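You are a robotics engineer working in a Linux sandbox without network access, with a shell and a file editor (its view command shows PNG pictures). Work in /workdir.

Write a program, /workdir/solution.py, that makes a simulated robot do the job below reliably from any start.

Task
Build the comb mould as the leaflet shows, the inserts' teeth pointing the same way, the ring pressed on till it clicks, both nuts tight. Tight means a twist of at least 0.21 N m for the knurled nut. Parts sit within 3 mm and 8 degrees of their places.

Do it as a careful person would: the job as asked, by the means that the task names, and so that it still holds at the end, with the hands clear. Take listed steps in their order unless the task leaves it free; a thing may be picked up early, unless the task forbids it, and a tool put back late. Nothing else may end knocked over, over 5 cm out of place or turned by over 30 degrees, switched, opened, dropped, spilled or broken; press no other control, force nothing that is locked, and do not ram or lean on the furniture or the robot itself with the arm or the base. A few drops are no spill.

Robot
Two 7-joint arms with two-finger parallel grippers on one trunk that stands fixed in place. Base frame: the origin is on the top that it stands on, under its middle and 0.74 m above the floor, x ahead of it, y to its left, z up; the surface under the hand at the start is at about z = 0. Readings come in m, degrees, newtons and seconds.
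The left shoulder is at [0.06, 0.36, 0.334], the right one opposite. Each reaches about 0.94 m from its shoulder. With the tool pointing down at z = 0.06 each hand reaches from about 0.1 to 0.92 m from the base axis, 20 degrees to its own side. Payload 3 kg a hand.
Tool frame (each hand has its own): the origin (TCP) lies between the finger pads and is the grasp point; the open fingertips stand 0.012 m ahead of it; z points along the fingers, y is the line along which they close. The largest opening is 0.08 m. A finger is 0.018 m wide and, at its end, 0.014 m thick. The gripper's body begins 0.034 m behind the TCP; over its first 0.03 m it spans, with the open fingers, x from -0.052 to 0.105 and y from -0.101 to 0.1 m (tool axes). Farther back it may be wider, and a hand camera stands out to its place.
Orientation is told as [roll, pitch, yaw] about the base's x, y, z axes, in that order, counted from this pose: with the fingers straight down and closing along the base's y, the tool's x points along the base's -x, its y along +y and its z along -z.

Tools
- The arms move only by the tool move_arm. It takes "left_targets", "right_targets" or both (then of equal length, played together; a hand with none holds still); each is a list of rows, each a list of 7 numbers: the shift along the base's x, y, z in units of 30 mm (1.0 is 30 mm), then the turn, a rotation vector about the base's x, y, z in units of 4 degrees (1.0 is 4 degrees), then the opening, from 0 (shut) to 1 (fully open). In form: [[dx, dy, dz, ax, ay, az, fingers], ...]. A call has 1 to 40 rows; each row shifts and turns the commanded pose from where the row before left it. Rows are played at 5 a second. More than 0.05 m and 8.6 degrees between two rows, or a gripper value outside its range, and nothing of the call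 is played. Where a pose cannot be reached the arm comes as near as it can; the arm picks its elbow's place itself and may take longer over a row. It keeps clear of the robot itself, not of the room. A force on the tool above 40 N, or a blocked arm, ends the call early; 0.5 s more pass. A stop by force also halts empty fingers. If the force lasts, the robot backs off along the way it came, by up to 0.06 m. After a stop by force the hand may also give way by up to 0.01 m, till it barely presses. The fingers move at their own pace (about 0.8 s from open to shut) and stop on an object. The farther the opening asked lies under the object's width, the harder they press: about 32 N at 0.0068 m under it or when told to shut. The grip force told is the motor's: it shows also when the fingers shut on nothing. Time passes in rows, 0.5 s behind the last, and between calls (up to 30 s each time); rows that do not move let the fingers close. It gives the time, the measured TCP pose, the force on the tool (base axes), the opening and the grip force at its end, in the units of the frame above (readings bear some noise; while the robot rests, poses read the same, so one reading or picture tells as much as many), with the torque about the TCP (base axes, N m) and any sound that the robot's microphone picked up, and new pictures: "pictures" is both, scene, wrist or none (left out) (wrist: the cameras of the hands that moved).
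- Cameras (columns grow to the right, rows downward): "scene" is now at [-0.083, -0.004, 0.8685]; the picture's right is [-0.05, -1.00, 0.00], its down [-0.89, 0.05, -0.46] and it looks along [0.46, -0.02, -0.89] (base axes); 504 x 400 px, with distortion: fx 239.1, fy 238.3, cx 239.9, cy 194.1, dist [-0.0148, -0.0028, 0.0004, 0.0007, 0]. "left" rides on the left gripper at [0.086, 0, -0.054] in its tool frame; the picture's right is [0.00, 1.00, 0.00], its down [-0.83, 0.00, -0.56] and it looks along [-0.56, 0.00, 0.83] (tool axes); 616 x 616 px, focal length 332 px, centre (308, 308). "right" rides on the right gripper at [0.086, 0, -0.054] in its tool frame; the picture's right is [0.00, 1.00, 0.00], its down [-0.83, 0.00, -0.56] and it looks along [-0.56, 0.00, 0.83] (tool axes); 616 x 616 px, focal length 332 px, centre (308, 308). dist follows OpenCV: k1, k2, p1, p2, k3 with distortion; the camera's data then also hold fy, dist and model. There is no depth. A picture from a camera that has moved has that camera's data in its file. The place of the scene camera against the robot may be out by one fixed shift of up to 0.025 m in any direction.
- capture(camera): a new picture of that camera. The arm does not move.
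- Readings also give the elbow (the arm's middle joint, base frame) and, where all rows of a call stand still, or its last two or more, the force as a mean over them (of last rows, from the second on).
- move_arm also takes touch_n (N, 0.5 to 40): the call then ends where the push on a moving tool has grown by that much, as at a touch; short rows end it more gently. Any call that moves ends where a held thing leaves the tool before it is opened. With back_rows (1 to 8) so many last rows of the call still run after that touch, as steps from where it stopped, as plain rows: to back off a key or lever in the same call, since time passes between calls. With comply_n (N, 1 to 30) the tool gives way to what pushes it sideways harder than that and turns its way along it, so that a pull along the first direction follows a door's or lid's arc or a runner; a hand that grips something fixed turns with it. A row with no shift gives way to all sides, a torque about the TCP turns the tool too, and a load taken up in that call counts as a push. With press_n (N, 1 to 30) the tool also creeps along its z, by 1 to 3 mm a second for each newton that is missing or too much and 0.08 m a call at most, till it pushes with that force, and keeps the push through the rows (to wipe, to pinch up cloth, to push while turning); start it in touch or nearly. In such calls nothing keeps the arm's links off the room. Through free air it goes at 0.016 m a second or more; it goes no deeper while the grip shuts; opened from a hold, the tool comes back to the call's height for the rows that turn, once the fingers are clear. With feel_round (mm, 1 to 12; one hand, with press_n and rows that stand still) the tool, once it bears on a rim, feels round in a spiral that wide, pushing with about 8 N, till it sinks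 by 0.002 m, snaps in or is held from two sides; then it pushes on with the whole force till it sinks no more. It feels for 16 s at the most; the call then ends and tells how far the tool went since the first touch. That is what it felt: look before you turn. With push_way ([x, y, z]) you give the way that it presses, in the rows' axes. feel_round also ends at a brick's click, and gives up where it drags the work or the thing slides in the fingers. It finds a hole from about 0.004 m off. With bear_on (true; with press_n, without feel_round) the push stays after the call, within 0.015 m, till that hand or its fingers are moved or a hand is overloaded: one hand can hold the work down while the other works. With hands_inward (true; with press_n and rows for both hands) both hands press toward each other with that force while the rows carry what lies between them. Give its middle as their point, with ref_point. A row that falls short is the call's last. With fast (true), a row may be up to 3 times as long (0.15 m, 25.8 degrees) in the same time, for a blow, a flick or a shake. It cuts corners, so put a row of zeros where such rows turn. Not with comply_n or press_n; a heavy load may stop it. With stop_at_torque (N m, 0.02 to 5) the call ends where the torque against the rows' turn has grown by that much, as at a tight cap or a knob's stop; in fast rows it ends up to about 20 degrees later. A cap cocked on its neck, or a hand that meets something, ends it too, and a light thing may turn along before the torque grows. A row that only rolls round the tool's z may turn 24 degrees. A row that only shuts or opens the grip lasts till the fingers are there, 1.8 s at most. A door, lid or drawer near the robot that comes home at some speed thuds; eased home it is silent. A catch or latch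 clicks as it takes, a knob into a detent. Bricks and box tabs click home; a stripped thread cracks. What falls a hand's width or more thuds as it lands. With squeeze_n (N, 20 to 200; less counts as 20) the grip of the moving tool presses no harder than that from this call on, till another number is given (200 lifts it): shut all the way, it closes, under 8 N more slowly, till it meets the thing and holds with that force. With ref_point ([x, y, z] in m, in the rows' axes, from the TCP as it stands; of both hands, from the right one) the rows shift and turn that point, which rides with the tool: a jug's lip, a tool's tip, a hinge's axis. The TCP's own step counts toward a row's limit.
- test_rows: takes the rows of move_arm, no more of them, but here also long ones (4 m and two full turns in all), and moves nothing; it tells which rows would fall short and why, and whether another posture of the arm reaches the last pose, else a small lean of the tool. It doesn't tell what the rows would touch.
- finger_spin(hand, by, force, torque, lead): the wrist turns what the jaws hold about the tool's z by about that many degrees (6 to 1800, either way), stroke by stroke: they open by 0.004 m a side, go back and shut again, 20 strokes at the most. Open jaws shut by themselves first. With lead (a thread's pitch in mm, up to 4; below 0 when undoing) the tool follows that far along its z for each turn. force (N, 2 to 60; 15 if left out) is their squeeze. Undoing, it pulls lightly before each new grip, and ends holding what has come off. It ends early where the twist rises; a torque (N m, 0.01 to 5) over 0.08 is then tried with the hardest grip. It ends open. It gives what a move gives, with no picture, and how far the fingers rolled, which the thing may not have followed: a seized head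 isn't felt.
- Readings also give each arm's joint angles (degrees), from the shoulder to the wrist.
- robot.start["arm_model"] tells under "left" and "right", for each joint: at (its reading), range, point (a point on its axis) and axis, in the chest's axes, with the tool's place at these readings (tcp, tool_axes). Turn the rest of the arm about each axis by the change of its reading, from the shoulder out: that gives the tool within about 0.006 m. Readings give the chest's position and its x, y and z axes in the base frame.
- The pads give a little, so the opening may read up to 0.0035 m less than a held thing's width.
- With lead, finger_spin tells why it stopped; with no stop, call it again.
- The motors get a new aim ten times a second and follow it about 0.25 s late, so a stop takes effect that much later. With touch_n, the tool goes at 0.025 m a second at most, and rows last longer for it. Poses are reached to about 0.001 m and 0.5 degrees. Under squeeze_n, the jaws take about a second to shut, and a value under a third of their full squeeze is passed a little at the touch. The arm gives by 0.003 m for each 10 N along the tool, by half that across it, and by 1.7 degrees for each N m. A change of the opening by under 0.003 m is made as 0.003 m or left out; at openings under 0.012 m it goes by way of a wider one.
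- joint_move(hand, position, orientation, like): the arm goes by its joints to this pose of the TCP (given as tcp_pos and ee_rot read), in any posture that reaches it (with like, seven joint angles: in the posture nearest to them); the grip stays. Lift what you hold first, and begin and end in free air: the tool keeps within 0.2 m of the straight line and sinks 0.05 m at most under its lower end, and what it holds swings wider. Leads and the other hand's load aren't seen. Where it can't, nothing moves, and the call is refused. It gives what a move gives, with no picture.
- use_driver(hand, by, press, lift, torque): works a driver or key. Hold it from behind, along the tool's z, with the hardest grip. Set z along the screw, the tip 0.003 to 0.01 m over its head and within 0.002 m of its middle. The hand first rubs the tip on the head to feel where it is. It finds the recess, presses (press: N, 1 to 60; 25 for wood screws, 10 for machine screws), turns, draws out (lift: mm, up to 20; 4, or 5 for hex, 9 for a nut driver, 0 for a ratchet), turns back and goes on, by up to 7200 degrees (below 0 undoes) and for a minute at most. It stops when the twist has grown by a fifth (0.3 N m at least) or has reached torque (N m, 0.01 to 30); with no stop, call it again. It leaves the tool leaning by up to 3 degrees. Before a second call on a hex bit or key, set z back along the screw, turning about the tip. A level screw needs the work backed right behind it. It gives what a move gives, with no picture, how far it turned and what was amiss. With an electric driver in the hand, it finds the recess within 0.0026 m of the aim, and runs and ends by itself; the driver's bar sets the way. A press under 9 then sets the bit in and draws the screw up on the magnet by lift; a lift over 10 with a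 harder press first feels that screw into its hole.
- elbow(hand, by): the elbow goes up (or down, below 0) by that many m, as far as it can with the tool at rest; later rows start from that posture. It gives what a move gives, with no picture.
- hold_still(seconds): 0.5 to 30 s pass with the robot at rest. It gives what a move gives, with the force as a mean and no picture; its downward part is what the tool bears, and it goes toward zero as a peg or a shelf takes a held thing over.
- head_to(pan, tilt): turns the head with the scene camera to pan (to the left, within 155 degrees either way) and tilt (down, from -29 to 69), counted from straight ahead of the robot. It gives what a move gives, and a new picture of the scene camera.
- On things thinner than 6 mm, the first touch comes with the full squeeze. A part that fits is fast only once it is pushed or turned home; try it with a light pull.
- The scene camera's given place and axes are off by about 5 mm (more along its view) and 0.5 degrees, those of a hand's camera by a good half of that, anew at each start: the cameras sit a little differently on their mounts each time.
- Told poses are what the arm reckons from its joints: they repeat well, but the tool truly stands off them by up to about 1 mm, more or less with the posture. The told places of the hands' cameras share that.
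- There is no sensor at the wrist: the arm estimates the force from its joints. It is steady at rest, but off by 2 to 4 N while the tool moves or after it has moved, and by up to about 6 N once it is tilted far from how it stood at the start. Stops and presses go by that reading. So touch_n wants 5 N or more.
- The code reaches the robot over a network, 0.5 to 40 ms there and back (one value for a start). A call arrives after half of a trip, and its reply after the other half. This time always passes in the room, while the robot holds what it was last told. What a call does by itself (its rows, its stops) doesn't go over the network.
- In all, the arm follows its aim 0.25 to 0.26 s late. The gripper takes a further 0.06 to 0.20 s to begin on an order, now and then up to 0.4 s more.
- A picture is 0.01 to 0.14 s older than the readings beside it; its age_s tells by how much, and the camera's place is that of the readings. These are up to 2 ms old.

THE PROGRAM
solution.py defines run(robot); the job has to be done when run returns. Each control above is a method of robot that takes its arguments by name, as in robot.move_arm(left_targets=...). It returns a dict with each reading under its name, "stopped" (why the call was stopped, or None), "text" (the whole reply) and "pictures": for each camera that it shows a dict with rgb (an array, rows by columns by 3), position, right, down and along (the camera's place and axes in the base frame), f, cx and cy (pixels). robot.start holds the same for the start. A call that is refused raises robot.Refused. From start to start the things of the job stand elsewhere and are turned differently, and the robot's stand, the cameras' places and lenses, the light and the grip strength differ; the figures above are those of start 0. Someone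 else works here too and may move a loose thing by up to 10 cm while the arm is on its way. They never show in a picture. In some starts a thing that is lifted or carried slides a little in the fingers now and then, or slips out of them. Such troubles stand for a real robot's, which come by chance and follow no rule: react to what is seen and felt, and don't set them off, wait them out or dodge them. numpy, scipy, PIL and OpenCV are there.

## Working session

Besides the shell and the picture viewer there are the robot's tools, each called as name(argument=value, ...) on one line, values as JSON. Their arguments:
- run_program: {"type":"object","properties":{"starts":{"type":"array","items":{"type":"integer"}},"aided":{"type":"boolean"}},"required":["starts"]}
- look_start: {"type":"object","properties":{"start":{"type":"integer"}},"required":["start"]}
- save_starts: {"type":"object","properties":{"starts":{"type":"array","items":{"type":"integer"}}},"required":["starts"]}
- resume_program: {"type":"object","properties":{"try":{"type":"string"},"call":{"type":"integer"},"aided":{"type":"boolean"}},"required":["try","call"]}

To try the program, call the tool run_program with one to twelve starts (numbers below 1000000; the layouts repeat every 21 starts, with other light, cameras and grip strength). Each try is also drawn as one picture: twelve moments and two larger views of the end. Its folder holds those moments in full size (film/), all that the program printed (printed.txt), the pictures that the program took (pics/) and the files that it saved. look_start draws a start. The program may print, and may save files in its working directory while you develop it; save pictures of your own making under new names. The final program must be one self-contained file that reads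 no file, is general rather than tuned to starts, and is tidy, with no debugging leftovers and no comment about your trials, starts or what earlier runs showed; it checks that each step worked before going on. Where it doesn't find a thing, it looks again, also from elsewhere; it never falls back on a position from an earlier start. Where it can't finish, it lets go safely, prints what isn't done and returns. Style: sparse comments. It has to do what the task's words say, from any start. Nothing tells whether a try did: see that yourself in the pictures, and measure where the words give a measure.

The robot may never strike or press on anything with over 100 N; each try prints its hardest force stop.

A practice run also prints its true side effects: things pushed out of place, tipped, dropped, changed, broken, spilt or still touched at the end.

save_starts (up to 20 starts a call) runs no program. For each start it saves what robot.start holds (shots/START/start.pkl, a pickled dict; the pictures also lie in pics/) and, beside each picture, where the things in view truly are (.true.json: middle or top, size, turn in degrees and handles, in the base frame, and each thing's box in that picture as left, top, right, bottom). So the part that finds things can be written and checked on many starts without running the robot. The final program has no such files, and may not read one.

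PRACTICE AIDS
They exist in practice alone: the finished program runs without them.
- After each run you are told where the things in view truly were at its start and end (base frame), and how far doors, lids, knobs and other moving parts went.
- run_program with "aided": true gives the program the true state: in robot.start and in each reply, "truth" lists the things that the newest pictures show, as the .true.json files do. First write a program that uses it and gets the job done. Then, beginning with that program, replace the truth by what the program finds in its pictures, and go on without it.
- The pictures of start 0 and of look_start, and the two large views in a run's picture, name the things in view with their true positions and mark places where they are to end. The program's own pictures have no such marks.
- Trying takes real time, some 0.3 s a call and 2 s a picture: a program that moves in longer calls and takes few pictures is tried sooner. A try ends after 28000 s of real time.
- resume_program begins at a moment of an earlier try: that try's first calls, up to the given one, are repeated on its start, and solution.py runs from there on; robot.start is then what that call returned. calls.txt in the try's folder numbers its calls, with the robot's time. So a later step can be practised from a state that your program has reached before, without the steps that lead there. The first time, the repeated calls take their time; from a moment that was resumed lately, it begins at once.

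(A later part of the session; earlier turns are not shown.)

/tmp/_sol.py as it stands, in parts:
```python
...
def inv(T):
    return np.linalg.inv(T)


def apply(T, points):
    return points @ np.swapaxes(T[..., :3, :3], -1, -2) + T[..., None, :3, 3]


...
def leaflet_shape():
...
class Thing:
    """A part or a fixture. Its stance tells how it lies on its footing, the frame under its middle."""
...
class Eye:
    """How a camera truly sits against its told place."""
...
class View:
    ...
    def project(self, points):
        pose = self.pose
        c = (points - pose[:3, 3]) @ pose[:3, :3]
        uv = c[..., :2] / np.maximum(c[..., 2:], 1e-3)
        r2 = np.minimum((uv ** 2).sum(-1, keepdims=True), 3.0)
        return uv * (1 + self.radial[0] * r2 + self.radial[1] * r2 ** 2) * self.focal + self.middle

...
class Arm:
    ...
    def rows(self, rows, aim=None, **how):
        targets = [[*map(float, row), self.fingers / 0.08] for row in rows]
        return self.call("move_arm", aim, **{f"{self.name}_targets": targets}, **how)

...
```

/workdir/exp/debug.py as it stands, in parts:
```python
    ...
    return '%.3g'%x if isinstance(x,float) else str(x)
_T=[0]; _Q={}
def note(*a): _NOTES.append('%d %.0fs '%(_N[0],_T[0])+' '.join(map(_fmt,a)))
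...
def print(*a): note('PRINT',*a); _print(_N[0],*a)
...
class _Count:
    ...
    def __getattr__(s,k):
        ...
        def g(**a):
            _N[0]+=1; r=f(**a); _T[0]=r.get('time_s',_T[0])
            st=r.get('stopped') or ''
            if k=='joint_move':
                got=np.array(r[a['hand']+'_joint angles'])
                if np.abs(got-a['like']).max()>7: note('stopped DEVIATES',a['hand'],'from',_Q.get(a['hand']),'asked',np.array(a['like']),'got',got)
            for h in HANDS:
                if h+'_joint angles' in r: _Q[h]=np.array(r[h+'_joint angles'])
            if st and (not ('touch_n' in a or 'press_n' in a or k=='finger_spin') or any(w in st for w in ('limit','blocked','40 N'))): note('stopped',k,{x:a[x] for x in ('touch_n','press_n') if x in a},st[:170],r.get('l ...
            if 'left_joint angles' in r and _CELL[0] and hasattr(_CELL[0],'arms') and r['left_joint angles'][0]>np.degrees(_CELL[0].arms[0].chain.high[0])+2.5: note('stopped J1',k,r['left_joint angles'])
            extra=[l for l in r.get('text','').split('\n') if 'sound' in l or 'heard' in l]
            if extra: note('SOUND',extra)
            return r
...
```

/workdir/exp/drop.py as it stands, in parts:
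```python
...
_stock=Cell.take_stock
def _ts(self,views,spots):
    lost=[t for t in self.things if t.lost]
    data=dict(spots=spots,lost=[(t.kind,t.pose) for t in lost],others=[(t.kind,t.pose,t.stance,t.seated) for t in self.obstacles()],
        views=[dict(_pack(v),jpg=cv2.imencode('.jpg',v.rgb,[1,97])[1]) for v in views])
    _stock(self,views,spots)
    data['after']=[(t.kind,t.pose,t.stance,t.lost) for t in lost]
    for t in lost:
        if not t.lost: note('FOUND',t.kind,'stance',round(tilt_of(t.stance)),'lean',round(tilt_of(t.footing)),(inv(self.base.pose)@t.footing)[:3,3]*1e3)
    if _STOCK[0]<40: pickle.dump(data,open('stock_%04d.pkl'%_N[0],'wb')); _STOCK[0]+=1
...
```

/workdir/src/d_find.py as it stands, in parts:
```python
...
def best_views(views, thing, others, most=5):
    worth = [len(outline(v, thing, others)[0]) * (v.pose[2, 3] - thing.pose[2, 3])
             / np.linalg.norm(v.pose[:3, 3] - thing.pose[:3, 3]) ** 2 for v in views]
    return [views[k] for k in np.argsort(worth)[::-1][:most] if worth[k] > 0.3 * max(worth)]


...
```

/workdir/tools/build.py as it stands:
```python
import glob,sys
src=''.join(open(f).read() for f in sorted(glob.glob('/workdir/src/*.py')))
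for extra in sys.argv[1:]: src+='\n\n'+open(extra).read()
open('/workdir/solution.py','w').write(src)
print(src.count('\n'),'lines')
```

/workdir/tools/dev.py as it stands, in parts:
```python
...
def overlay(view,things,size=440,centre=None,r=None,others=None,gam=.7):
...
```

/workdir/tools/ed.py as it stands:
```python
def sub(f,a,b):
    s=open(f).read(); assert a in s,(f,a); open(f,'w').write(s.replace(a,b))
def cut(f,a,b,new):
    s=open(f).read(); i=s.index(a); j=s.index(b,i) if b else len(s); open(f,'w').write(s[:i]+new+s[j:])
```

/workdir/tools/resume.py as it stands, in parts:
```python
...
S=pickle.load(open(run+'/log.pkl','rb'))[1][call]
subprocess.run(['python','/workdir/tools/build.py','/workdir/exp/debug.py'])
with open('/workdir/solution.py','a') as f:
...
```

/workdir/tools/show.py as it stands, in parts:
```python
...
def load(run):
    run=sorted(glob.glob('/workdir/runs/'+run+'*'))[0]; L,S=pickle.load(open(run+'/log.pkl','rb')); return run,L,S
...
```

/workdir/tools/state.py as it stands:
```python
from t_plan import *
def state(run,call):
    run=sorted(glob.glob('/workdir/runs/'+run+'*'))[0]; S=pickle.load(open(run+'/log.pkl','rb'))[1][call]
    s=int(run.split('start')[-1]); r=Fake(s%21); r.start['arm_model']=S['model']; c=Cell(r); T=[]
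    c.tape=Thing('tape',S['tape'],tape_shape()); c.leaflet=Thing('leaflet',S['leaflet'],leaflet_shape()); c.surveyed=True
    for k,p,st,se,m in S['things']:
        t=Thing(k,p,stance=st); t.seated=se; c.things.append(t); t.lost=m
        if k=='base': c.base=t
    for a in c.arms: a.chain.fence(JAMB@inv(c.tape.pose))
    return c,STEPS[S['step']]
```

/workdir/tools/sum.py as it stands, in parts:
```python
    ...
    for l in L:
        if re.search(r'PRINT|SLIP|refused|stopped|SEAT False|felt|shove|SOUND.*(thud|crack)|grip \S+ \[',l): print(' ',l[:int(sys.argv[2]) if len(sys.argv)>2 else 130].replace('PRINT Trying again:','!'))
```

```bash
cd /workdir && python - <<'EOF'
import sys; sys.path.insert(0,'tools')
from ed import *
sub('exp/debug.py',"            st=r.get('stopped') or ''\n","            st=r.get('stopped') or ''\n            if k=='capture': _TRUTH[_N[0]]=r.get('truth')\n")
sub('exp/debug.py',"_T=[0]; _Q={}","_T=[0]; _Q={}; _TRUTH={}")
sub('exp/drop.py',"    _stock(self,views,spots)\n","    data['truth']=[_TRUTH.get(v.call) for v in views]\n    _stock(self,views,spots)\n")
EOF
python tools/build.py exp/debug.py exp/drop.py; head -c 900 shots/0/pics/*left.true.json
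```

```text
2178 lines
{"time_s": 0.0, "things": [{"name": "mould base", "centre": [0.519, 0.04, 0.049], "size": [0.19, 0.09, 0.097], "yaw": -178.0, "tilt": 0, "foot_top_z": [0.0, 0.097], "box": [0, 0, 144, 221]}, {"name": "ejector plate", "centre": [0.407, -0.223, 0.024], "size": [0.1, 0.05, 0.048], "yaw": -178.0, "tilt": 0, "foot_top_z": [0.0, 0.048]}, {"name": "spacer block", "centre": [0.211, -0.082, 0.016], "size": [0.024, 0.056, 0.032], "yaw": -74.0, "tilt": 0, "foot_top_z": [0.0, 0.032]}, {"name": "return spring", "centre": [0.52, -0.074, 0.011], "size": [0.016, 0.016, 0.022], "yaw": 135.0, "tilt": 0, "foot_top_z": [0.0, 0.022]}, {"name": "spacer block", "centre": [0.109, 0.061, 0.016], "size": [0.024, 0.056, 0.032], "yaw": 150.0, "tilt": 0, "foot_top_z": [0.0, 0.032]}, {"name": "cavity plate", "centre": [0.302, 0.121, 0.008], "size": [0.16, 0.056, 0.016], "yaw": -180.0, "tilt": 0, "foot_top_z": [0.0, 0
```

run_program(starts=[44,48,51,53,55,58,60,62], aided=true)

```text
start 44: the program ran to its end; ended at 367 s after 224 calls; force stops 0; side effects: none; picture: runs/041_start44/film.png
truly, at the start (base frame, m): mould base middle [0.446, 0.169, 0.049], turned -90.0 degrees; ejector plate middle [0.314, 0.197, 0.024], turned -41.0 degrees; spacer block middle [0.507, 0.309, 0.016], turned 66.0 degrees; return spring middle [0.372, 0.382, 0.011], turned 40.0 degrees; spacer block middle [0.239, 0.425, 0.016], turned -31.0 degrees; return spring middle [0.565, 0.211, 0.011], turned -44.0 degrees; cavity plate middle [0.494, 0.402, 0.008], turned -9.0 degrees; brass comb insert middle [0.346, 0.44, 0.007], turned -96.0 degrees; copper comb insert middle [0.256, 0.312, 0.007], turned -116.0 degrees; guide bush middle [0.484, -0.058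, 0.007], turned -1.0 degrees; guide bush middle [0.407, -0.001, 0.007], turned -64.0 degrees; top plate middle [0.566, -0.132, 0.01], turned 95.0 degrees; sprue bush middle [0.437, -0.258, 0.012], turned 13.0 degrees; locating ring middle [0.485, 0.02, 0.006], turned -104.0 degrees; knurled nut middle [0.266, -0.001, 0.008], turned 113.0 degrees; knurled nut middle [0.322, 0.07, 0.008], turned 107.0 degrees
truly, at the end (base frame, m): mould base middle [0.446, 0.169, 0.049], turned -90.0 degrees; ejector plate middle [0.519, 0.21, 0.031], turned -90.0 degrees; spacer block middle [0.446, 0.235, 0.032], turned -90.0 degrees; return spring middle [0.372, 0.382, 0.011], turned 40.0 degrees; spacer block middle [0.446, 0.103, 0.032], turned -90.0 degrees; return spring middle [0.565, 0.211, 0.011], turned -44.0 degrees; cavity plate middle [0.494, 0.402, 0.008], turned -9.0 degrees; brass comb insert middle [0.346, 0.44, 0.007], turned -96.0 degrees; copper comb insert middle [0.256, 0.312, 0.007], turned -116.0 degrees; guide bush middle [0.484, -0.058, 0.007], turned -1.0 degrees; guide bush middle [0.407, -0.001, 0.007], turned -64.0 degrees; top plate middle [0.566, -0.132, 0.01], turned 95.0 degrees; sprue bush middle [0.437, -0.258, 0.012], turned 13.0 degrees; locating ring middle [0.485, 0.02, 0.006], turned -104.0 degrees; knurled nut middle [0.266, -0.001, 0.008], turned 113.0 degrees; knurled nut middle [0.322, 0.07, 0.008], turned 107.0 degrees
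94 Trying again: the spacer isn't where it was.
213 Trying again: the ejector was let go.
223 Trying again: no hand can get at the ejector.
223 Trying again: no hand can get at the ejector.
223 Trying again: no hand can get at the ejector.
223 Trying again: no hand can get at the ejector.
223 Trying again: no hand can get at the ejector.
223 Trying again: no hand can get at the ejector.
223 Trying again: no hand can get at the ejector.
223 Trying again: no hand can get at the ejector.
223 Trying again: no hand can get at the ejector.
223 Trying again: no hand can get at the ejector.
223 Trying again: no hand can get at the ejector.
223 Trying again: no hand can get at the ejector.
223 Trying again: no hand can get at the ejector.
224 Not done: ejector, spring, spring, cavity, brass, copper, bush, bush, top, sprue, ring, nut, nut.
done ['cop', 'bra', 'top', 'eje', 'cav', 'sta', 'rin', 'nut', 'spr', 'nut', 'spr', 'bus', 'bus', 'spr'] []
real s 478

start 48: the program ran to its end; ended at 2435 s after 1343 calls; force stops 0; side effects: none; picture: runs/041_start48/film.png
truly, at the start (base frame, m): mould base middle [0.362, 0.047, 0.049], turned 130.0 degrees; ejector plate middle [0.524, 0.31, 0.024], turned -169.0 degrees; spacer block middle [0.355, 0.373, 0.016], turned 33.0 degrees; return spring middle [0.247, -0.016, 0.011], turned 144.0 degrees; spacer block middle [0.628, 0.351, 0.016], turned -163.0 degrees; return spring middle [0.324, 0.201, 0.011], turned 87.0 degrees; cavity plate middle [0.605, 0.196, 0.008], turned 23.0 degrees; brass comb insert middle [0.245, 0.331, 0.007], turned -146.0 degrees; copper comb insert middle [0.778, 0.23, 0.007], turned -75.0 degrees; guide bush middle [0.502, 0.084, 0.007], turned 140.0 degrees; top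 plate middle [0.255, -0.141, 0.01], turned -133.0 degrees; sprue bush middle [0.201, 0.186, 0.012], turned -66.0 degrees; locating ring middle [0.253, -0.278, 0.006], turned 101.0 degrees; knurled nut middle [0.176, -0.004, 0.008], turned -92.0 degrees; knurled nut middle [0.403, -0.247, 0.008], turned -177.0 degrees; leaflet middle [0.602, -0.074, 0.133], turned -133.0 degrees
truly, at the end (base frame, m): mould base middle [0.362, 0.047, 0.049], turned 130.0 degrees; ejector plate middle [0.362, 0.047, 0.04], turned -51.0 degrees; spacer block middle [0.404, -0.004, 0.032], turned -50.0 degrees; spacer block middle [0.32, 0.098, 0.032], turned -50.0 degrees; cavity plate middle [0.362, 0.046, 0.056], turned -50.0 degrees; brass comb insert middle [0.346, 0.066, 0.065], turned -51.0 degrees; copper comb insert middle [0.378, 0.027, 0.065], turned -50.0 degrees; guide bush middle [0.32, 0.098, 0.071], turned -139.0 degrees; guide bush middle [0.404, -0.004, 0.071], turned -177.0 degrees; top plate middle [0.442, 0.216, 0.01], turned -30.0 degrees; sprue bush middle [0.201, 0.186, 0.012], turned -66.0 degrees; locating ring middle [0.253, -0.278, 0.006], turned 101.0 degrees; knurled nut middle [0.176, -0.004, 0.008], turned -92.0 degrees; knurled nut middle [0.403, -0.247, 0.008], turned -177.0 degrees
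118 Trying again: the spacer isn't where it was.
155 Trying again: the spacer was let go.
225 Trying again: the ejector was let go.
345 Trying again: the spring was let go.
415 Trying again: the cavity was let go.
562 Trying again: the brass was let go.
657 Trying again: the copper was let go.
821 Trying again: the bush was let go.
895 Trying again: the bush was let go.
985 Trying again: the top was let go.
1343 Not done: top, sprue, ring, nut, nut.
done ['top', 'sta', 'nut', 'rin', 'nut', 'spr'] ['top']
real s 2416

start 51: the program ran to its end; ended at 472 s after 284 calls; force stops 0; side effects: none; picture: runs/041_start51/film.png
truly, at the start (base frame, m): mould base middle [0.621, 0.052, 0.049], turned -83.0 degrees; ejector plate middle [0.379, 0.034, 0.024], turned 177.0 degrees; spacer block middle [0.215, 0.11, 0.016], turned -9.0 degrees; return spring middle [0.497, -0.061, 0.011], turned 109.0 degrees; spacer block middle [0.269, -0.196, 0.016], turned -47.0 degrees; cavity plate middle [0.393, 0.15, 0.008], turned 14.0 degrees; brass comb insert middle [0.325, -0.081, 0.007], turned 133.0 degrees; copper comb insert middle [0.137, 0.18, 0.007], turned -81.0 degrees; guide bush middle [0.869, -0.052, 0.007], turned -106.0 degrees; guide bush middle [0.513, -0.116, 0.007], turned -41.0 degrees; top plate middle [0.851, 0.147, 0.01], turned -170.0 degrees; sprue bush middle [0.788, -0.03, 0.012], turned 166.0 degrees; locating ring middle [0.84, -0.107, 0.006], turned -160.0 degrees; knurled nut middle [0.62, -0.123, 0.008], turned 110.0 degrees; knurled nut middle [0.774, -0.088, 0.008], turned -157.0 degrees; leaflet middle [0.505, 0.336, 0.133], turned 1.0 degrees
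truly, at the end (base frame, m): mould base middle [0.621, 0.052, 0.049], turned -83.0 degrees; ejector plate middle [0.379, 0.034, 0.024], turned 177.0 degrees; spacer block middle [0.668, 0.173, 0.048], turned 97.0 degrees; return spring middle [0.497, -0.061, 0.011], turned 109.0 degrees; spacer block middle [0.669, 0.166, 0.016], turned -84.0 degrees; cavity plate middle [0.393, 0.15, 0.008], turned 14.0 degrees; brass comb insert middle [0.325, -0.081, 0.007], turned 133.0 degrees; copper comb insert middle [0.137, 0.18, 0.007], turned -81.0 degrees; guide bush middle [0.869, -0.052, 0.007], turned -106.0 degrees; top plate middle [0.851, 0.147, 0.01], turned -170.0 degrees; sprue bush middle [0.788, -0.03, 0.012], turned 166.0 degrees; locating ring middle [0.84, -0.107, 0.006], turned -160.0 degrees; knurled nut middle [0.62, -0.123, 0.008], turned 110.0 degrees; knurled nut middle [0.774, -0.088, 0.008], turned -157.0 degrees; bush stand middle [0.795, 0.035, 0.007], turned 0.0 degrees
76 Trying again: the spacer isn't where it was.
108 Trying again: the spacer was let go.
144 Trying again: the spacer was let go.
168 Trying again: the spacer or something near it was in the fingers' way.
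284 the spacer can't be found
done ['bra', 'cop', 'top', 'sta', 'spa', 'eje', 'cav', 'spa', 'nut', 'rin', 'spr', 'spr', 'nut', 'bus', 'bus', 'spr'] ['spacer']
real s 580

start 53: the program ran to its end; ended at 1432 s after 866 calls; force stops 0; side effects: none; picture: runs/041_start53/film.png
truly, at the start (base frame, m): mould base middle [0.51, 0.053, 0.049], turned 5.0 degrees; ejector plate middle [0.49, -0.106, 0.024], turned -178.0 degrees; spacer block middle [0.22, -0.019, 0.016], turned 175.0 degrees; return spring middle [0.6, -0.098, 0.011], turned 39.0 degrees; spacer block middle [0.253, -0.101, 0.016], turned -17.0 degrees; cavity plate middle [0.131, 0.145, 0.008], turned 174.0 degrees; brass comb insert middle [0.29, -0.02, 0.007], turned 42.0 degrees; copper comb insert middle [0.323, 0.052, 0.007], turned 8.0 degrees; guide bush middle [0.899, 0.128, 0.007], turned -59.0 degrees; guide bush middle [0.833, 0.03, 0.007], turned -12.0 degrees; top plate middle [0.8, -0.098, 0.01], turned -148.0 degrees; sprue bush middle [0.746, 0.117, 0.012], turned 44.0 degrees; locating ring middle [0.634, 0.159, 0.006], turned -41.0 degrees; knurled nut middle [0.357, -0.12, 0.008], turned 81.0 degrees; knurled nut middle [0.499, 0.174, 0.008], turned 7.0 degrees; leaflet middle [0.437, 0.333, 0.133], turned 0.0 degrees
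truly, at the end (base frame, m): mould base middle [0.509, 0.053, 0.049], turned 5.0 degrees; ejector plate middle [0.509, 0.053, 0.04], turned 4.0 degrees; spacer block middle [0.575, 0.06, 0.032], turned -175.0 degrees; spacer block middle [0.443, 0.047, 0.032], turned 6.0 degrees; cavity plate middle [0.509, 0.053, 0.056], turned 5.0 degrees; brass comb insert middle [0.484, 0.051, 0.065], turned 5.0 degrees; copper comb insert middle [0.534, 0.055, 0.065], turned 5.0 degrees; guide bush middle [0.575, 0.059, 0.071], turned 38.0 degrees; guide bush middle [0.444, 0.047, 0.071], turned -48.0 degrees; top plate middle [0.527, 0.171, 0.024], turned 178.0 degrees; sprue bush middle [0.746, 0.117, 0.012], turned 44.0 degrees; locating ring middle [0.634, 0.159, 0.006], turned -41.0 degrees; knurled nut middle [0.357, -0.12, 0.008], turned 81.0 degrees
113 Trying again: the spacer isn't where it was.
180 Trying again: the ejector was let go.
267 Trying again: the spring was let go.
447 Trying again: the brass was let go.
575 Trying again: the copper was let go.
661 Trying again: the bush was let go.
756 Trying again: the bush was let go.
846 Trying again: the top was let go.
865 Trying again: no hand can get at the top.
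865 Trying again: no hand can get at the top.
865 Trying again: no hand can get at the top.
865 Trying again: no hand can get at the top.
865 Trying again: no hand can get at the top.
865 Trying again: no hand can get at the top.
865 Trying again: no hand can get at the top.
865 Trying again: no hand can get at the top.
865 Trying again: no hand can get at the top.
865 Trying again: no hand can get at the top.
865 Trying again: no hand can get at the top.
865 Trying again: no hand can get at the top.
865 Trying again: no hand can get at the top.
866 Not done: top, sprue, ring, nut, nut.
done ['top', 'sta', 'nut', 'nut', 'rin', 'spr'] ['nut']
real s 1469

start 55: the program ran to its end; ended at 1154 s after 746 calls; force stops 0; side effects: none; picture: runs/041_start55/film.png
truly, at the start (base frame, m): mould base middle [0.37, -0.068, 0.049], turned 48.0 degrees; ejector plate middle [0.353, -0.254, 0.024], turned -30.0 degrees; spacer block middle [0.09, 0.064, 0.016], turned -155.0 degrees; return spring middle [0.516, -0.066, 0.011], turned 154.0 degrees; spacer block middle [0.118, -0.178, 0.016], turned -123.0 degrees; cavity plate middle [0.328, 0.259, 0.008], turned 55.0 degrees; brass comb insert middle [0.124, 0.128, 0.007], turned 144.0 degrees; copper comb insert middle [0.287, 0.055, 0.007], turned -164.0 degrees; guide bush middle [0.425, -0.188, 0.007], turned 177.0 degrees; guide bush middle [0.48, -0.144, 0.007], turned 19.0 degrees; top plate middle [0.649, -0.274, 0.01], turned 140.0 degrees; sprue bush middle [0.647, -0.179, 0.012], turned 130.0 degrees; locating ring middle [0.486, -0.363, 0.006], turned 88.0 degrees; knurled nut middle [0.648, -0.404, 0.008], turned -29.0 degrees; knurled nut middle [0.517, -0.299, 0.008],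 turned 63.0 degrees; leaflet middle [0.6, 0.055, 0.133], turned -43.0 degrees
truly, at the end (base frame, m): mould base middle [0.37, -0.068, 0.049], turned 48.0 degrees; ejector plate middle [0.369, -0.068, 0.04], turned 49.0 degrees; spacer block middle [0.326, -0.117, 0.032], turned 48.0 degrees; spacer block middle [0.413, -0.019, 0.032], turned 48.0 degrees; cavity plate middle [0.37, -0.068, 0.056], turned -132.0 degrees; brass comb insert middle [0.386, -0.049, 0.065], turned -131.0 degrees; copper comb insert middle [0.353, -0.087, 0.065], turned -132.0 degrees; guide bush middle [0.414, -0.018, 0.071], turned 47.0 degrees; guide bush middle [0.326, -0.117, 0.071], turned -52.0 degrees; top plate middle [0.358, 0.021, 0.019], turned -131.0 degrees; sprue bush middle [0.647, -0.179, 0.012], turned 130.0 degrees; locating ring middle [0.486, -0.363, 0.006], turned 88.0 degrees; knurled nut middle [0.648, -0.404, 0.008], turned -29.0 degrees; knurled nut middle [0.517, -0.299, 0.008], turned 63.0 degrees
185 Trying again: the ejector was let go.
274 Trying again: the spring was let go.
362 Trying again: the spring was let go.
634 Trying again: the bush was let go.
728 Trying again: the top was let go.
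745 Trying again: no hand can get at the top.
745 Trying again: no hand can get at the top.
745 Trying again: no hand can get at the top.
745 Trying again: no hand can get at the top.
745 Trying again: no hand can get at the top.
745 Trying again: no hand can get at the top.
745 Trying again: no hand can get at the top.
745 Trying again: no hand can get at the top.
745 Trying again: no hand can get at the top.
745 Trying again: no hand can get at the top.
745 Trying again: no hand can get at the top.
745 Trying again: no hand can get at the top.
745 Trying again: no hand can get at the top.
746 Not done: top, sprue, ring, nut, nut.
done ['top', 'sta', 'rin', 'nut', 'nut', 'spr'] []
real s 1132

start 58: the program ran to its end; ended at 370 s after 228 calls; force stops 0; side effects: none; picture: runs/041_start58/film.png
truly, at the start (base frame, m): mould base middle [0.286, 0.079, 0.049], turned -47.0 degrees; ejector plate middle [0.403, 0.182, 0.024], turned 130.0 degrees; spacer block middle [0.289, 0.36, 0.016], turned -70.0 degrees; spacer block middle [0.439, 0.308, 0.016], turned 16.0 degrees; return spring middle [0.426, 0.082, 0.011], turned -116.0 degrees; cavity plate middle [0.639, 0.216, 0.008], turned 47.0 degrees; brass comb insert middle [0.195, 0.334, 0.007], turned -52.0 degrees; copper comb insert middle [0.524, 0.266, 0.007], turned 56.0 degrees; top plate middle [0.246, -0.134, 0.01], turned -137.0 degrees; locating ring middle [0.287, -0.285, 0.006], turned 8.0 degrees; knurled nut middle [0.117, 0.044, 0.008], turned -113.0 degrees; knurled nut middle [0.115, -0.221, 0.008], turned 1.0 degrees; leaflet middle [0.611, -0.074, 0.133], turned -134.0 degrees
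truly, at the end (base frame, m): mould base middle [0.286, 0.079, 0.049], turned -47.0 degrees; ejector plate middle [0.37, 0.116, 0.024], turned 133.0 degrees; spacer block middle [0.33, 0.031, 0.032], turned -47.0 degrees; return spring middle [0.377, -0.055, 0.011], turned -125.0 degrees; spacer block middle [0.241, 0.128, 0.032], turned -47.0 degrees; return spring middle [0.426, 0.082, 0.011], turned -116.0 degrees; cavity plate middle [0.639, 0.216, 0.008], turned 47.0 degrees; brass comb insert middle [0.195, 0.334, 0.007], turned -52.0 degrees; copper comb insert middle [0.524, 0.266, 0.007], turned 56.0 degrees; guide bush middle [0.14, 0.148, 0.007], turned -169.0 degrees; guide bush middle [0.178, 0.176, 0.007], turned -141.0 degrees; top plate middle [0.246, -0.134, 0.01], turned -137.0 degrees; sprue bush middle [0.422, -0.075, 0.012], turned -159.0 degrees; locating ring middle [0.287, -0.285, 0.006], turned 8.0 degrees; knurled nut middle [0.117, 0.044, 0.008], turned -113.0 degrees; knurled nut middle [0.115, -0.221, 0.008], turned 1.0 degrees
113 Trying again: the spacer isn't where it was.
146 Trying again: the spacer was let go.
216 Trying again: the ejector was let go.
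227 Trying again: no hand can get at the ejector.
227 Trying again: no hand can get at the ejector.
227 Trying again: no hand can get at the ejector.
227 Trying again: no hand can get at the ejector.
227 Trying again: no hand can get at the ejector.
227 Trying again: no hand can get at the ejector.
227 Trying again: no hand can get at the ejector.
227 Trying again: no hand can get at the ejector.
227 Trying again: no hand can get at the ejector.
227 Trying again: no hand can get at the ejector.
227 Trying again: no hand can get at the ejector.
227 Trying again: no hand can get at the ejector.
227 Trying again: no hand can get at the ejector.
228 Not done: ejector, spring, spring, cavity, brass, copper, bush, bush, top, sprue, ring, nut, nut.
done ['cop', 'bra', 'top', 'eje', 'sta', 'cav', 'spr', 'nut', 'rin', 'spr', 'nut', 'bus', 'spr', 'bus'] []
real s 513

start 60: the program ran to its end; ended at 364 s after 230 calls; force stops 0; side effects: none; picture: runs/041_start60/film.png
truly, at the start (base frame, m): mould base middle [0.532, 0.03, 0.049], turned -5.0 degrees; ejector plate middle [0.546, -0.135, 0.024], turned 77.0 degrees; spacer block middle [0.525, 0.166, 0.016], turned 143.0 degrees; return spring middle [0.463, -0.123, 0.011], turned -155.0 degrees; spacer block middle [0.389, 0.06, 0.016], turned 11.0 degrees; return spring middle [0.24, -0.12, 0.011], turned -85.0 degrees; cavity plate middle [0.208, 0.149, 0.008], turned -173.0 degrees; brass comb insert middle [0.367, -0.082, 0.007], turned 128.0 degrees; copper comb insert middle [0.378, 0.137, 0.007], turned 59.0 degrees; guide bush middle [0.614, -0.053, 0.007], turned 123.0 degrees; guide bush middle [0.72, -0.052, 0.007], turned -44.0 degrees; top plate middle [0.771, 0.124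, 0.01], turned 5.0 degrees; sprue bush middle [0.688, 0.047, 0.012], turned 155.0 degrees; locating ring middle [0.881, 0.24, 0.006], turned -59.0 degrees; knurled nut middle [0.869, -0.103, 0.008], turned -149.0 degrees; knurled nut middle [0.603, 0.121, 0.008], turned -122.0 degrees
truly, at the end (base frame, m): mould base middle [0.532, 0.03, 0.049], turned -5.0 degrees; ejector plate middle [0.546, -0.135, 0.024], turned 77.0 degrees; spacer block middle [0.381, 0.078, 0.048], turned 175.0 degrees; return spring middle [0.463, -0.123, 0.011], turned -155.0 degrees; spacer block middle [0.372, 0.074, 0.016], turned -25.0 degrees; return spring middle [0.24, -0.12, 0.011], turned -85.0 degrees; cavity plate middle [0.208, 0.149, 0.008], turned -173.0 degrees; brass comb insert middle [0.367, -0.082, 0.007], turned 128.0 degrees; copper comb insert middle [0.378, 0.138, 0.007], turned 61.0 degrees; guide bush middle [0.614, -0.053, 0.007], turned 123.0 degrees; guide bush middle [0.72, -0.052, 0.007], turned -44.0 degrees; top plate middle [0.771, 0.124, 0.01], turned 5.0 degrees; sprue bush middle [0.688, 0.047, 0.012], turned 155.0 degrees; locating ring middle [0.881, 0.24, 0.006], turned -59.0 degrees; knurled nut middle [0.869, -0.103, 0.008], turned -149.0 degrees; knurled nut middle [0.603, 0.121, 0.008], turned -122.0 degrees
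86 Trying again: the spacer was let go.
119 Trying again: the spacer was let go.
230 the spacer can't be found
done ['cop', 'bra', 'top', 'sta', 'eje', 'cav', 'spa', 'spa', 'rin', 'nut', 'spr', 'spr', 'nut', 'bus', 'bus', 'spr'] ['spacer']
real s 493

start 62: the program ran to its end; ended at 283 s after 158 calls; force stops 0; side effects: none; picture: runs/041_start62/film.png
truly, at the start (base frame, m): mould base middle [0.572, 0.034, 0.049], turned 2.0 degrees; ejector plate middle [0.374, -0.039, 0.024], turned -38.0 degrees; spacer block middle [0.123, -0.075, 0.016], turned -72.0 degrees; return spring middle [0.479, -0.135, 0.011], turned 164.0 degrees; spacer block middle [0.373, -0.131, 0.016], turned 51.0 degrees; cavity plate middle [0.176, 0.227, 0.008], turned -101.0 degrees; brass comb insert middle [0.457, 0.137, 0.007], turned -37.0 degrees; copper comb insert middle [0.2, -0.133, 0.007], turned 122.0 degrees; guide bush middle [0.412, 0.048, 0.007], turned -142.0 degrees; guide bush middle [0.846, 0.03, 0.007], turned -29.0 degrees; top plate middle [0.79, 0.187, 0.01], turned 95.0 degrees; sprue bush middle [0.605, -0.057, 0.012], turned 45.0 degrees; locating ring middle [0.741, -0.063, 0.006], turned -7.0 degrees; knurled nut middle [0.649, -0.155, 0.008], turned -152.0 degrees; knurled nut middle [0.564, 0.124, 0.008], turned 0.0 degrees; leaflet middle [0.497, 0.303, 0.133], turned 6.0 degrees
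truly, at the end (base frame, m): mould base middle [0.572, 0.034, 0.049], turned 2.0 degrees; ejector plate middle [0.492, -0.1, 0.033], turned 167.0 degrees; spacer block middle [0.638, 0.035, 0.032], turned 2.0 degrees; return spring middle [0.479, -0.136, 0.011], turned 164.0 degrees; spacer block middle [0.506, 0.032, 0.032], turned -179.0 degrees; return spring middle [0.198, -0.067, 0.011], turned 154.0 degrees; cavity plate middle [0.176, 0.227, 0.008], turned -101.0 degrees; brass comb insert middle [0.457, 0.137, 0.007], turned -37.0 degrees; copper comb insert middle [0.2, -0.133, 0.007], turned 122.0 degrees; guide bush middle [0.412, 0.048, 0.007], turned -142.0 degrees; guide bush middle [0.846, 0.03, 0.007], turned -29.0 degrees; top plate middle [0.79, 0.187, 0.01], turned 95.0 degrees; sprue bush middle [0.605, -0.057, 0.012], turned 45.0 degrees; locating ring middle [0.741, -0.063, 0.006], turned -7.0 degrees; knurled nut middle [0.649, -0.155, 0.008], turned -152.0 degrees; knurled nut middle [0.564, 0.124, 0.008], turned 0.0 degrees
147 Trying again: the ejector was let go.
157 Trying again: no hand can get at the ejector.
157 Trying again: no hand can get at the ejector.
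157 Trying again: no hand can get at the ejector.
157 Trying again: no hand can get at the ejector.
157 Trying again: no hand can get at the ejector.
157 Trying again: no hand can get at the ejector.
157 Trying again: no hand can get at the ejector.
157 Trying again: no hand can get at the ejector.
157 Trying again: no hand can get at the ejector.
157 Trying again: no hand can get at the ejector.
157 Trying again: no hand can get at the ejector.
157 Trying again: no hand can get at the ejector.
157 Trying again: no hand can get at the ejector.
158 Not done: ejector, spring, spring, cavity, brass, copper, bush, bush, top, sprue, ring, nut, nut.
done ['bra', 'cop', 'top', 'sta', 'cav', 'eje', 'nut', 'nut', 'rin', 'spr', 'spr', 'bus', 'bus', 'spr'] []
real s 433
```

```bash
cd /workdir; for r in runs/041*; do echo "## $r"; grep -E "SLIP|FOUND|PRINT" $r/notes.txt | uniq -f2 | cut -d' ' -f1,3- | sed 's/PRINT Trying again://' | grep -v "let go" | cut -c1-90 | head -34; done; ls runs/041_start44
```

```text
## runs/041_start44
94  the spacer isn't where it was.
105 FOUND spacer stance 0 lean 0 [-99.7 101.2  -0.2]
213 SLIP test ejector [-46.9  75.7 117. ] 0.0533
223 FOUND ejector stance 0 lean 20 [-38.8  65.5   8. ]
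223  no hand can get at the ejector.
224 PRINT Not done: ejector, spring, spring, cavity, brass, copper, bush, bush, top, sprue
## runs/041_start48
118  the spacer isn't where it was.
132 FOUND spacer stance 0 lean 0 [-209.5  257.     0.4]
155 SLIP test spacer [-30.4 -23.8 117. ] 0.0772
165 FOUND spacer stance 0 lean 0 [-17.6 -20.3  16.7]
225 SLIP test ejector [   6.9 -159.5  108.6] 0.0879
236 FOUND ejector stance 0 lean 1 [   7.7 -148.2   20.5]
285 FOUND spring stance 0 lean 0 [ -25.7 -128.7   -0.3]
345 SLIP test spring [ 85.2 -31.5 117. ] 0.0511
357 FOUND spring stance 0 lean 0 [113.9 -44.1   0.5]
415 SLIP test cavity [-20.1 -70.2 117. ] 0.147
428 FOUND cavity stance 180 lean 11 [-12.9 -97.    7.3]
459 FOUND cavity stance 90 lean 0 [-77.  181.   -0.1]
487 FOUND cavity stance 0 lean 0 [-107.7  185.5    0.3]
562 SLIP test brass [ 81.2 -74.3  96.8] 0.0819
579 FOUND brass stance 0 lean 0 [ 70.1 -66.2  -0.1]
579 FOUND bush stance 0 lean 0 [ -0.6 -87.1  -0.2]
657 SLIP test copper [-14.6  37.5 117. ] 0.133
670 FOUND copper stance 180 lean 27 [-5.4 66.8  9. ]
701 FOUND copper stance 180 lean 0 [-31.4 147.1   0.1]
733 FOUND copper stance 90 lean 0 [-32.5 147.    0.2]
761 FOUND copper stance 0 lean 0 [-22.  159.9  -0.1]
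821 SLIP test bush [ -24.7 -102.1  117. ] 0.0502
831 FOUND bush stance 0 lean 0 [-29.2 -94.   -0.2]
895 SLIP test bush [ 56.8  44.2 117. ] 0.075
908 FOUND bush stance 0 lean 0 [59.3 60.2 -0.1]
985 SLIP test top [-16.8  18.  117. ] 0.1
998 FOUND top stance 180 lean 0 [-17.5 110.2  -0.1]
1039 FOUND top stance 90 lean 0 [-34.5 185.8   0. ]
1067 FOUND top stance 180 lean 0 [-79.4 169.5  -0. ]
1096 FOUND top stance 90 lean 0 [-36.3 186.   -0.1]
1124 FOUND top stance 180 lean 0 [-79.4 169.4  -0.2]
1153 FOUND top stance 90 lean 0 [-36.1 185.7  -0. ]
1181 FOUND top stance 180 lean 0 [-78.9 168.9  -0.4]
1210 FOUND top stance 90 lean 1 [-37.4 184.9   0.1]
## runs/041_start51
76  the spacer isn't where it was.
85 FOUND spacer stance 0 lean 0 [-179.8 -407.2    0.2]
108 SLIP test spacer [-122.4   83.8  117. ] 0.118
121 FOUND spacer stance 0 lean 0 [-107.1   61.7   -0.4]
144 SLIP test spacer [-122.4   83.8  117. ] 0.118
157 FOUND spacer stance 90 lean 0 [-114.2   49.7    7.5]
168  the spacer or something near it was in the fingers' way.
284 PRINT the spacer can't be found
## runs/041_start53
113  the spacer isn't where it was.
124 FOUND spacer stance 0 lean 0 [-254.2   15.7    0.1]
180 SLIP test ejector [ 18.1 -27.2 117. ] 0.107
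191 FOUND ejector stance 0 lean 18 [ 28.8 -39.   18. ]
267 SLIP test spring [-38.1 -27.7 117. ] 0.171
280 FOUND spring stance 90 lean 0 [ -22.6 -106.     0.3]
314 FOUND spring stance 0 lean 0 [ -36.6 -113.9   -0. ]
447 SLIP test brass [-37.1 -50.1 117. ] 0.126
457 FOUND brass stance 180 lean 0 [-32.5 -66.9  -0.3]
486 FOUND brass stance 90 lean 0 [ -45.7 -154.     0. ]
515 FOUND brass stance 0 lean 0 [ -35.8 -142.9    0.1]
575 SLIP test copper [ 41.  -27.7 117. ] 0.161
587 FOUND copper stance 0 lean 0 [ 30.6 -10.   64.3]
661 SLIP test bush [-205.9  -83.1   92.8] 0.113
675 FOUND bush stance 0 lean 0 [-194.6  -75.3   -0. ]
756 SLIP test bush [ 92.9 -67.4 117. ] 0.0757
768 FOUND bush stance 0 lean 0 [ 86.4 -54.9   0.2]
846 SLIP test top [ 47.5  61.5 117. ] 0.14
865 FOUND top stance 180 lean 10 [ 26.8 115.9  14.6]
865  no hand can get at the top.
866 PRINT Not done: top, sprue, ring, nut, nut.
## runs/041_start55
185 SLIP test ejector [  10.7 -120.   109.1] 0.163
198 FOUND ejector stance 0 lean 0 [ -3.7 -97.5  -1.9]
274 SLIP test spring [-86.5 -18.9 117. ] 0.121
285 FOUND spring stance 90 lean 0 [-127.4  -17.5   -0.8]
311 FOUND spring stance 90 lean 0 [  83.1 -129.3   -1. ]
340 FOUND spring stance 0 lean 0 [  77.2 -131.1   -0.6]
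362 SLIP test spring [-86.7 -19.1 117. ] 0.121
372 FOUND spring stance 0 lean 1 [-74.6 -15.   47.5]
634 SLIP test bush [ 28.8  96.5 117. ] 0.139
647 FOUND bush stance 0 lean 0 [36.6 78.1 -0.8]
728 SLIP test top [-66.3 -80.9 117. ] 0.114
745 FOUND top stance 0 lean 18 [-58.9 -64.9   7.8]
745  no hand can get at the top.
746 PRINT Not done: top, sprue, ring, nut, nut.
## runs/041_start58
113  the spacer isn't where it was.
124 FOUND spacer stance 0 lean 0 [-153.7  263.     0. ]
146 SLIP test spacer [151.5 104.3  77.8] 0.0621
156 FOUND spacer stance 0 lean 0 [145.6 101.4  -0.2]
216 SLIP test ejector [ 36.5  96.3 117. ] 0.0529
227 FOUND ejector stance 0 lean 0 [31.  86.3 -0.5]
227  no hand can get at the ejector.
228 PRINT Not done: ejector, spring, spring, cavity, brass, copper, bush, bush, top, sprue
## runs/041_start60
86 SLIP test spacer [-165.6   41.3  117. ] 0.0822
97 FOUND spacer stance 0 lean 0 [-163.5   30.5    0.8]
119 SLIP test spacer [-165.6   41.3  117. ] 0.0822
158 FOUND spacer stance 0 lean 1 [-154.3   34.9   32.4]
230 PRINT the spacer can't be found
## runs/041_start62
147 SLIP test ejector [ -78.3 -149.4  101.9] 0.0561
157 FOUND ejector stance 180 lean 28 [ -91.6 -159.6  -21.5]
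157  no hand can get at the ejector.
158 PRINT Not done: ejector, spring, spring, cavity, brass, copper, bush, bush, top, sprue
calls.txt
film
film.png
log.pkl
notes.txt
pics
printed.txt
solution.py
stock_0105.pkl
stock_0223.pkl
```

```bash
cd /workdir/tools && cat > stock.py <<'EOF'
from state import *
def load_stock(run,call):
    d=pickle.load(open(glob.glob('/workdir/runs/%s*/stock_%04d.pkl'%(run,call))[0],'rb')); V=[]
    for p in d['views']:
        v=View.__new__(View); e=Eye(); e.error=p['error']; e.sighted=e.error.copy()
        v.eye,v.mount,v.told,v.focal,v.middle,v.radial=e,p['mount'],p['told'],p['focal'],p['middle'],[0,0]
        v.rgb=cv2.imdecode(p['jpg'],1); v.tool=v.told@inv(v.mount); v.blind=p['blind']; v.cached_field=None; V.append(v)
    O=[]
    for k,p,st,se in d['others']:
        t=Thing(k,p,leaflet_shape() if k=='leaflet' else None,st); t.seated=se; O.append(t)
    T={}
    for tr in d.get('truth',[]):
        for t in (tr['things'] if isinstance(tr,dict) else tr or []):
            if t['name'] in KIND: T[(KIND[t['name']],tuple(t['centre']))]=t
    return d,V,O,T
def sheet(items,cols=4,name='a'):
    while len(items)%cols: items.append(items[0]*0)
    im=np.vstack([np.hstack(items[i:i+cols]) for i in range(0,len(items),cols)]); cv2.imwrite('/workdir/v/%s.jpg'%name,im[...,::-1],[1,88])
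if __name__=='__main__':
    I=[]
    for a in sys.argv[1:]:
        run,call=a.split(':'); d,V,O,T=load_stock(run,int(call))
        for k,p,st,lost in d['after'][:1]:
            t=Thing(k,p,stance=st); B=best_views(V,t,O,4)
            print(a,k,lost,[(x['centre'],x['tilt']) for (kk,_),x in T.items() if kk==k])
            for v in B[:2]:
                uv=v.project(apply(t.pose,t.shape.rows[:,:3])); I.append(overlay(v,[t],380,r=np.ptp(uv,axis=0).max()/2+45,others=O))
    sheet(I)
EOF
python stock.py 041_start44:223 041_start53:865 041_start55:745 041_start58:227 041_start62:157 041_start48:998
```

```text
041_start44:223 ejector False [([0.519, 0.21, 0.031], 20)]
041_start53:865 top False [([0.527, 0.171, 0.024], 170)]
041_start55:745 top False [([0.358, 0.021, 0.019], 19)]
041_start58:227 ejector False [([0.37, 0.116, 0.024], 0)]
041_start62:157 ejector False [([0.492, -0.1, 0.033], 28)]
041_start48:998 top False [([0.436, 0.131, 0.01], 180)]
```

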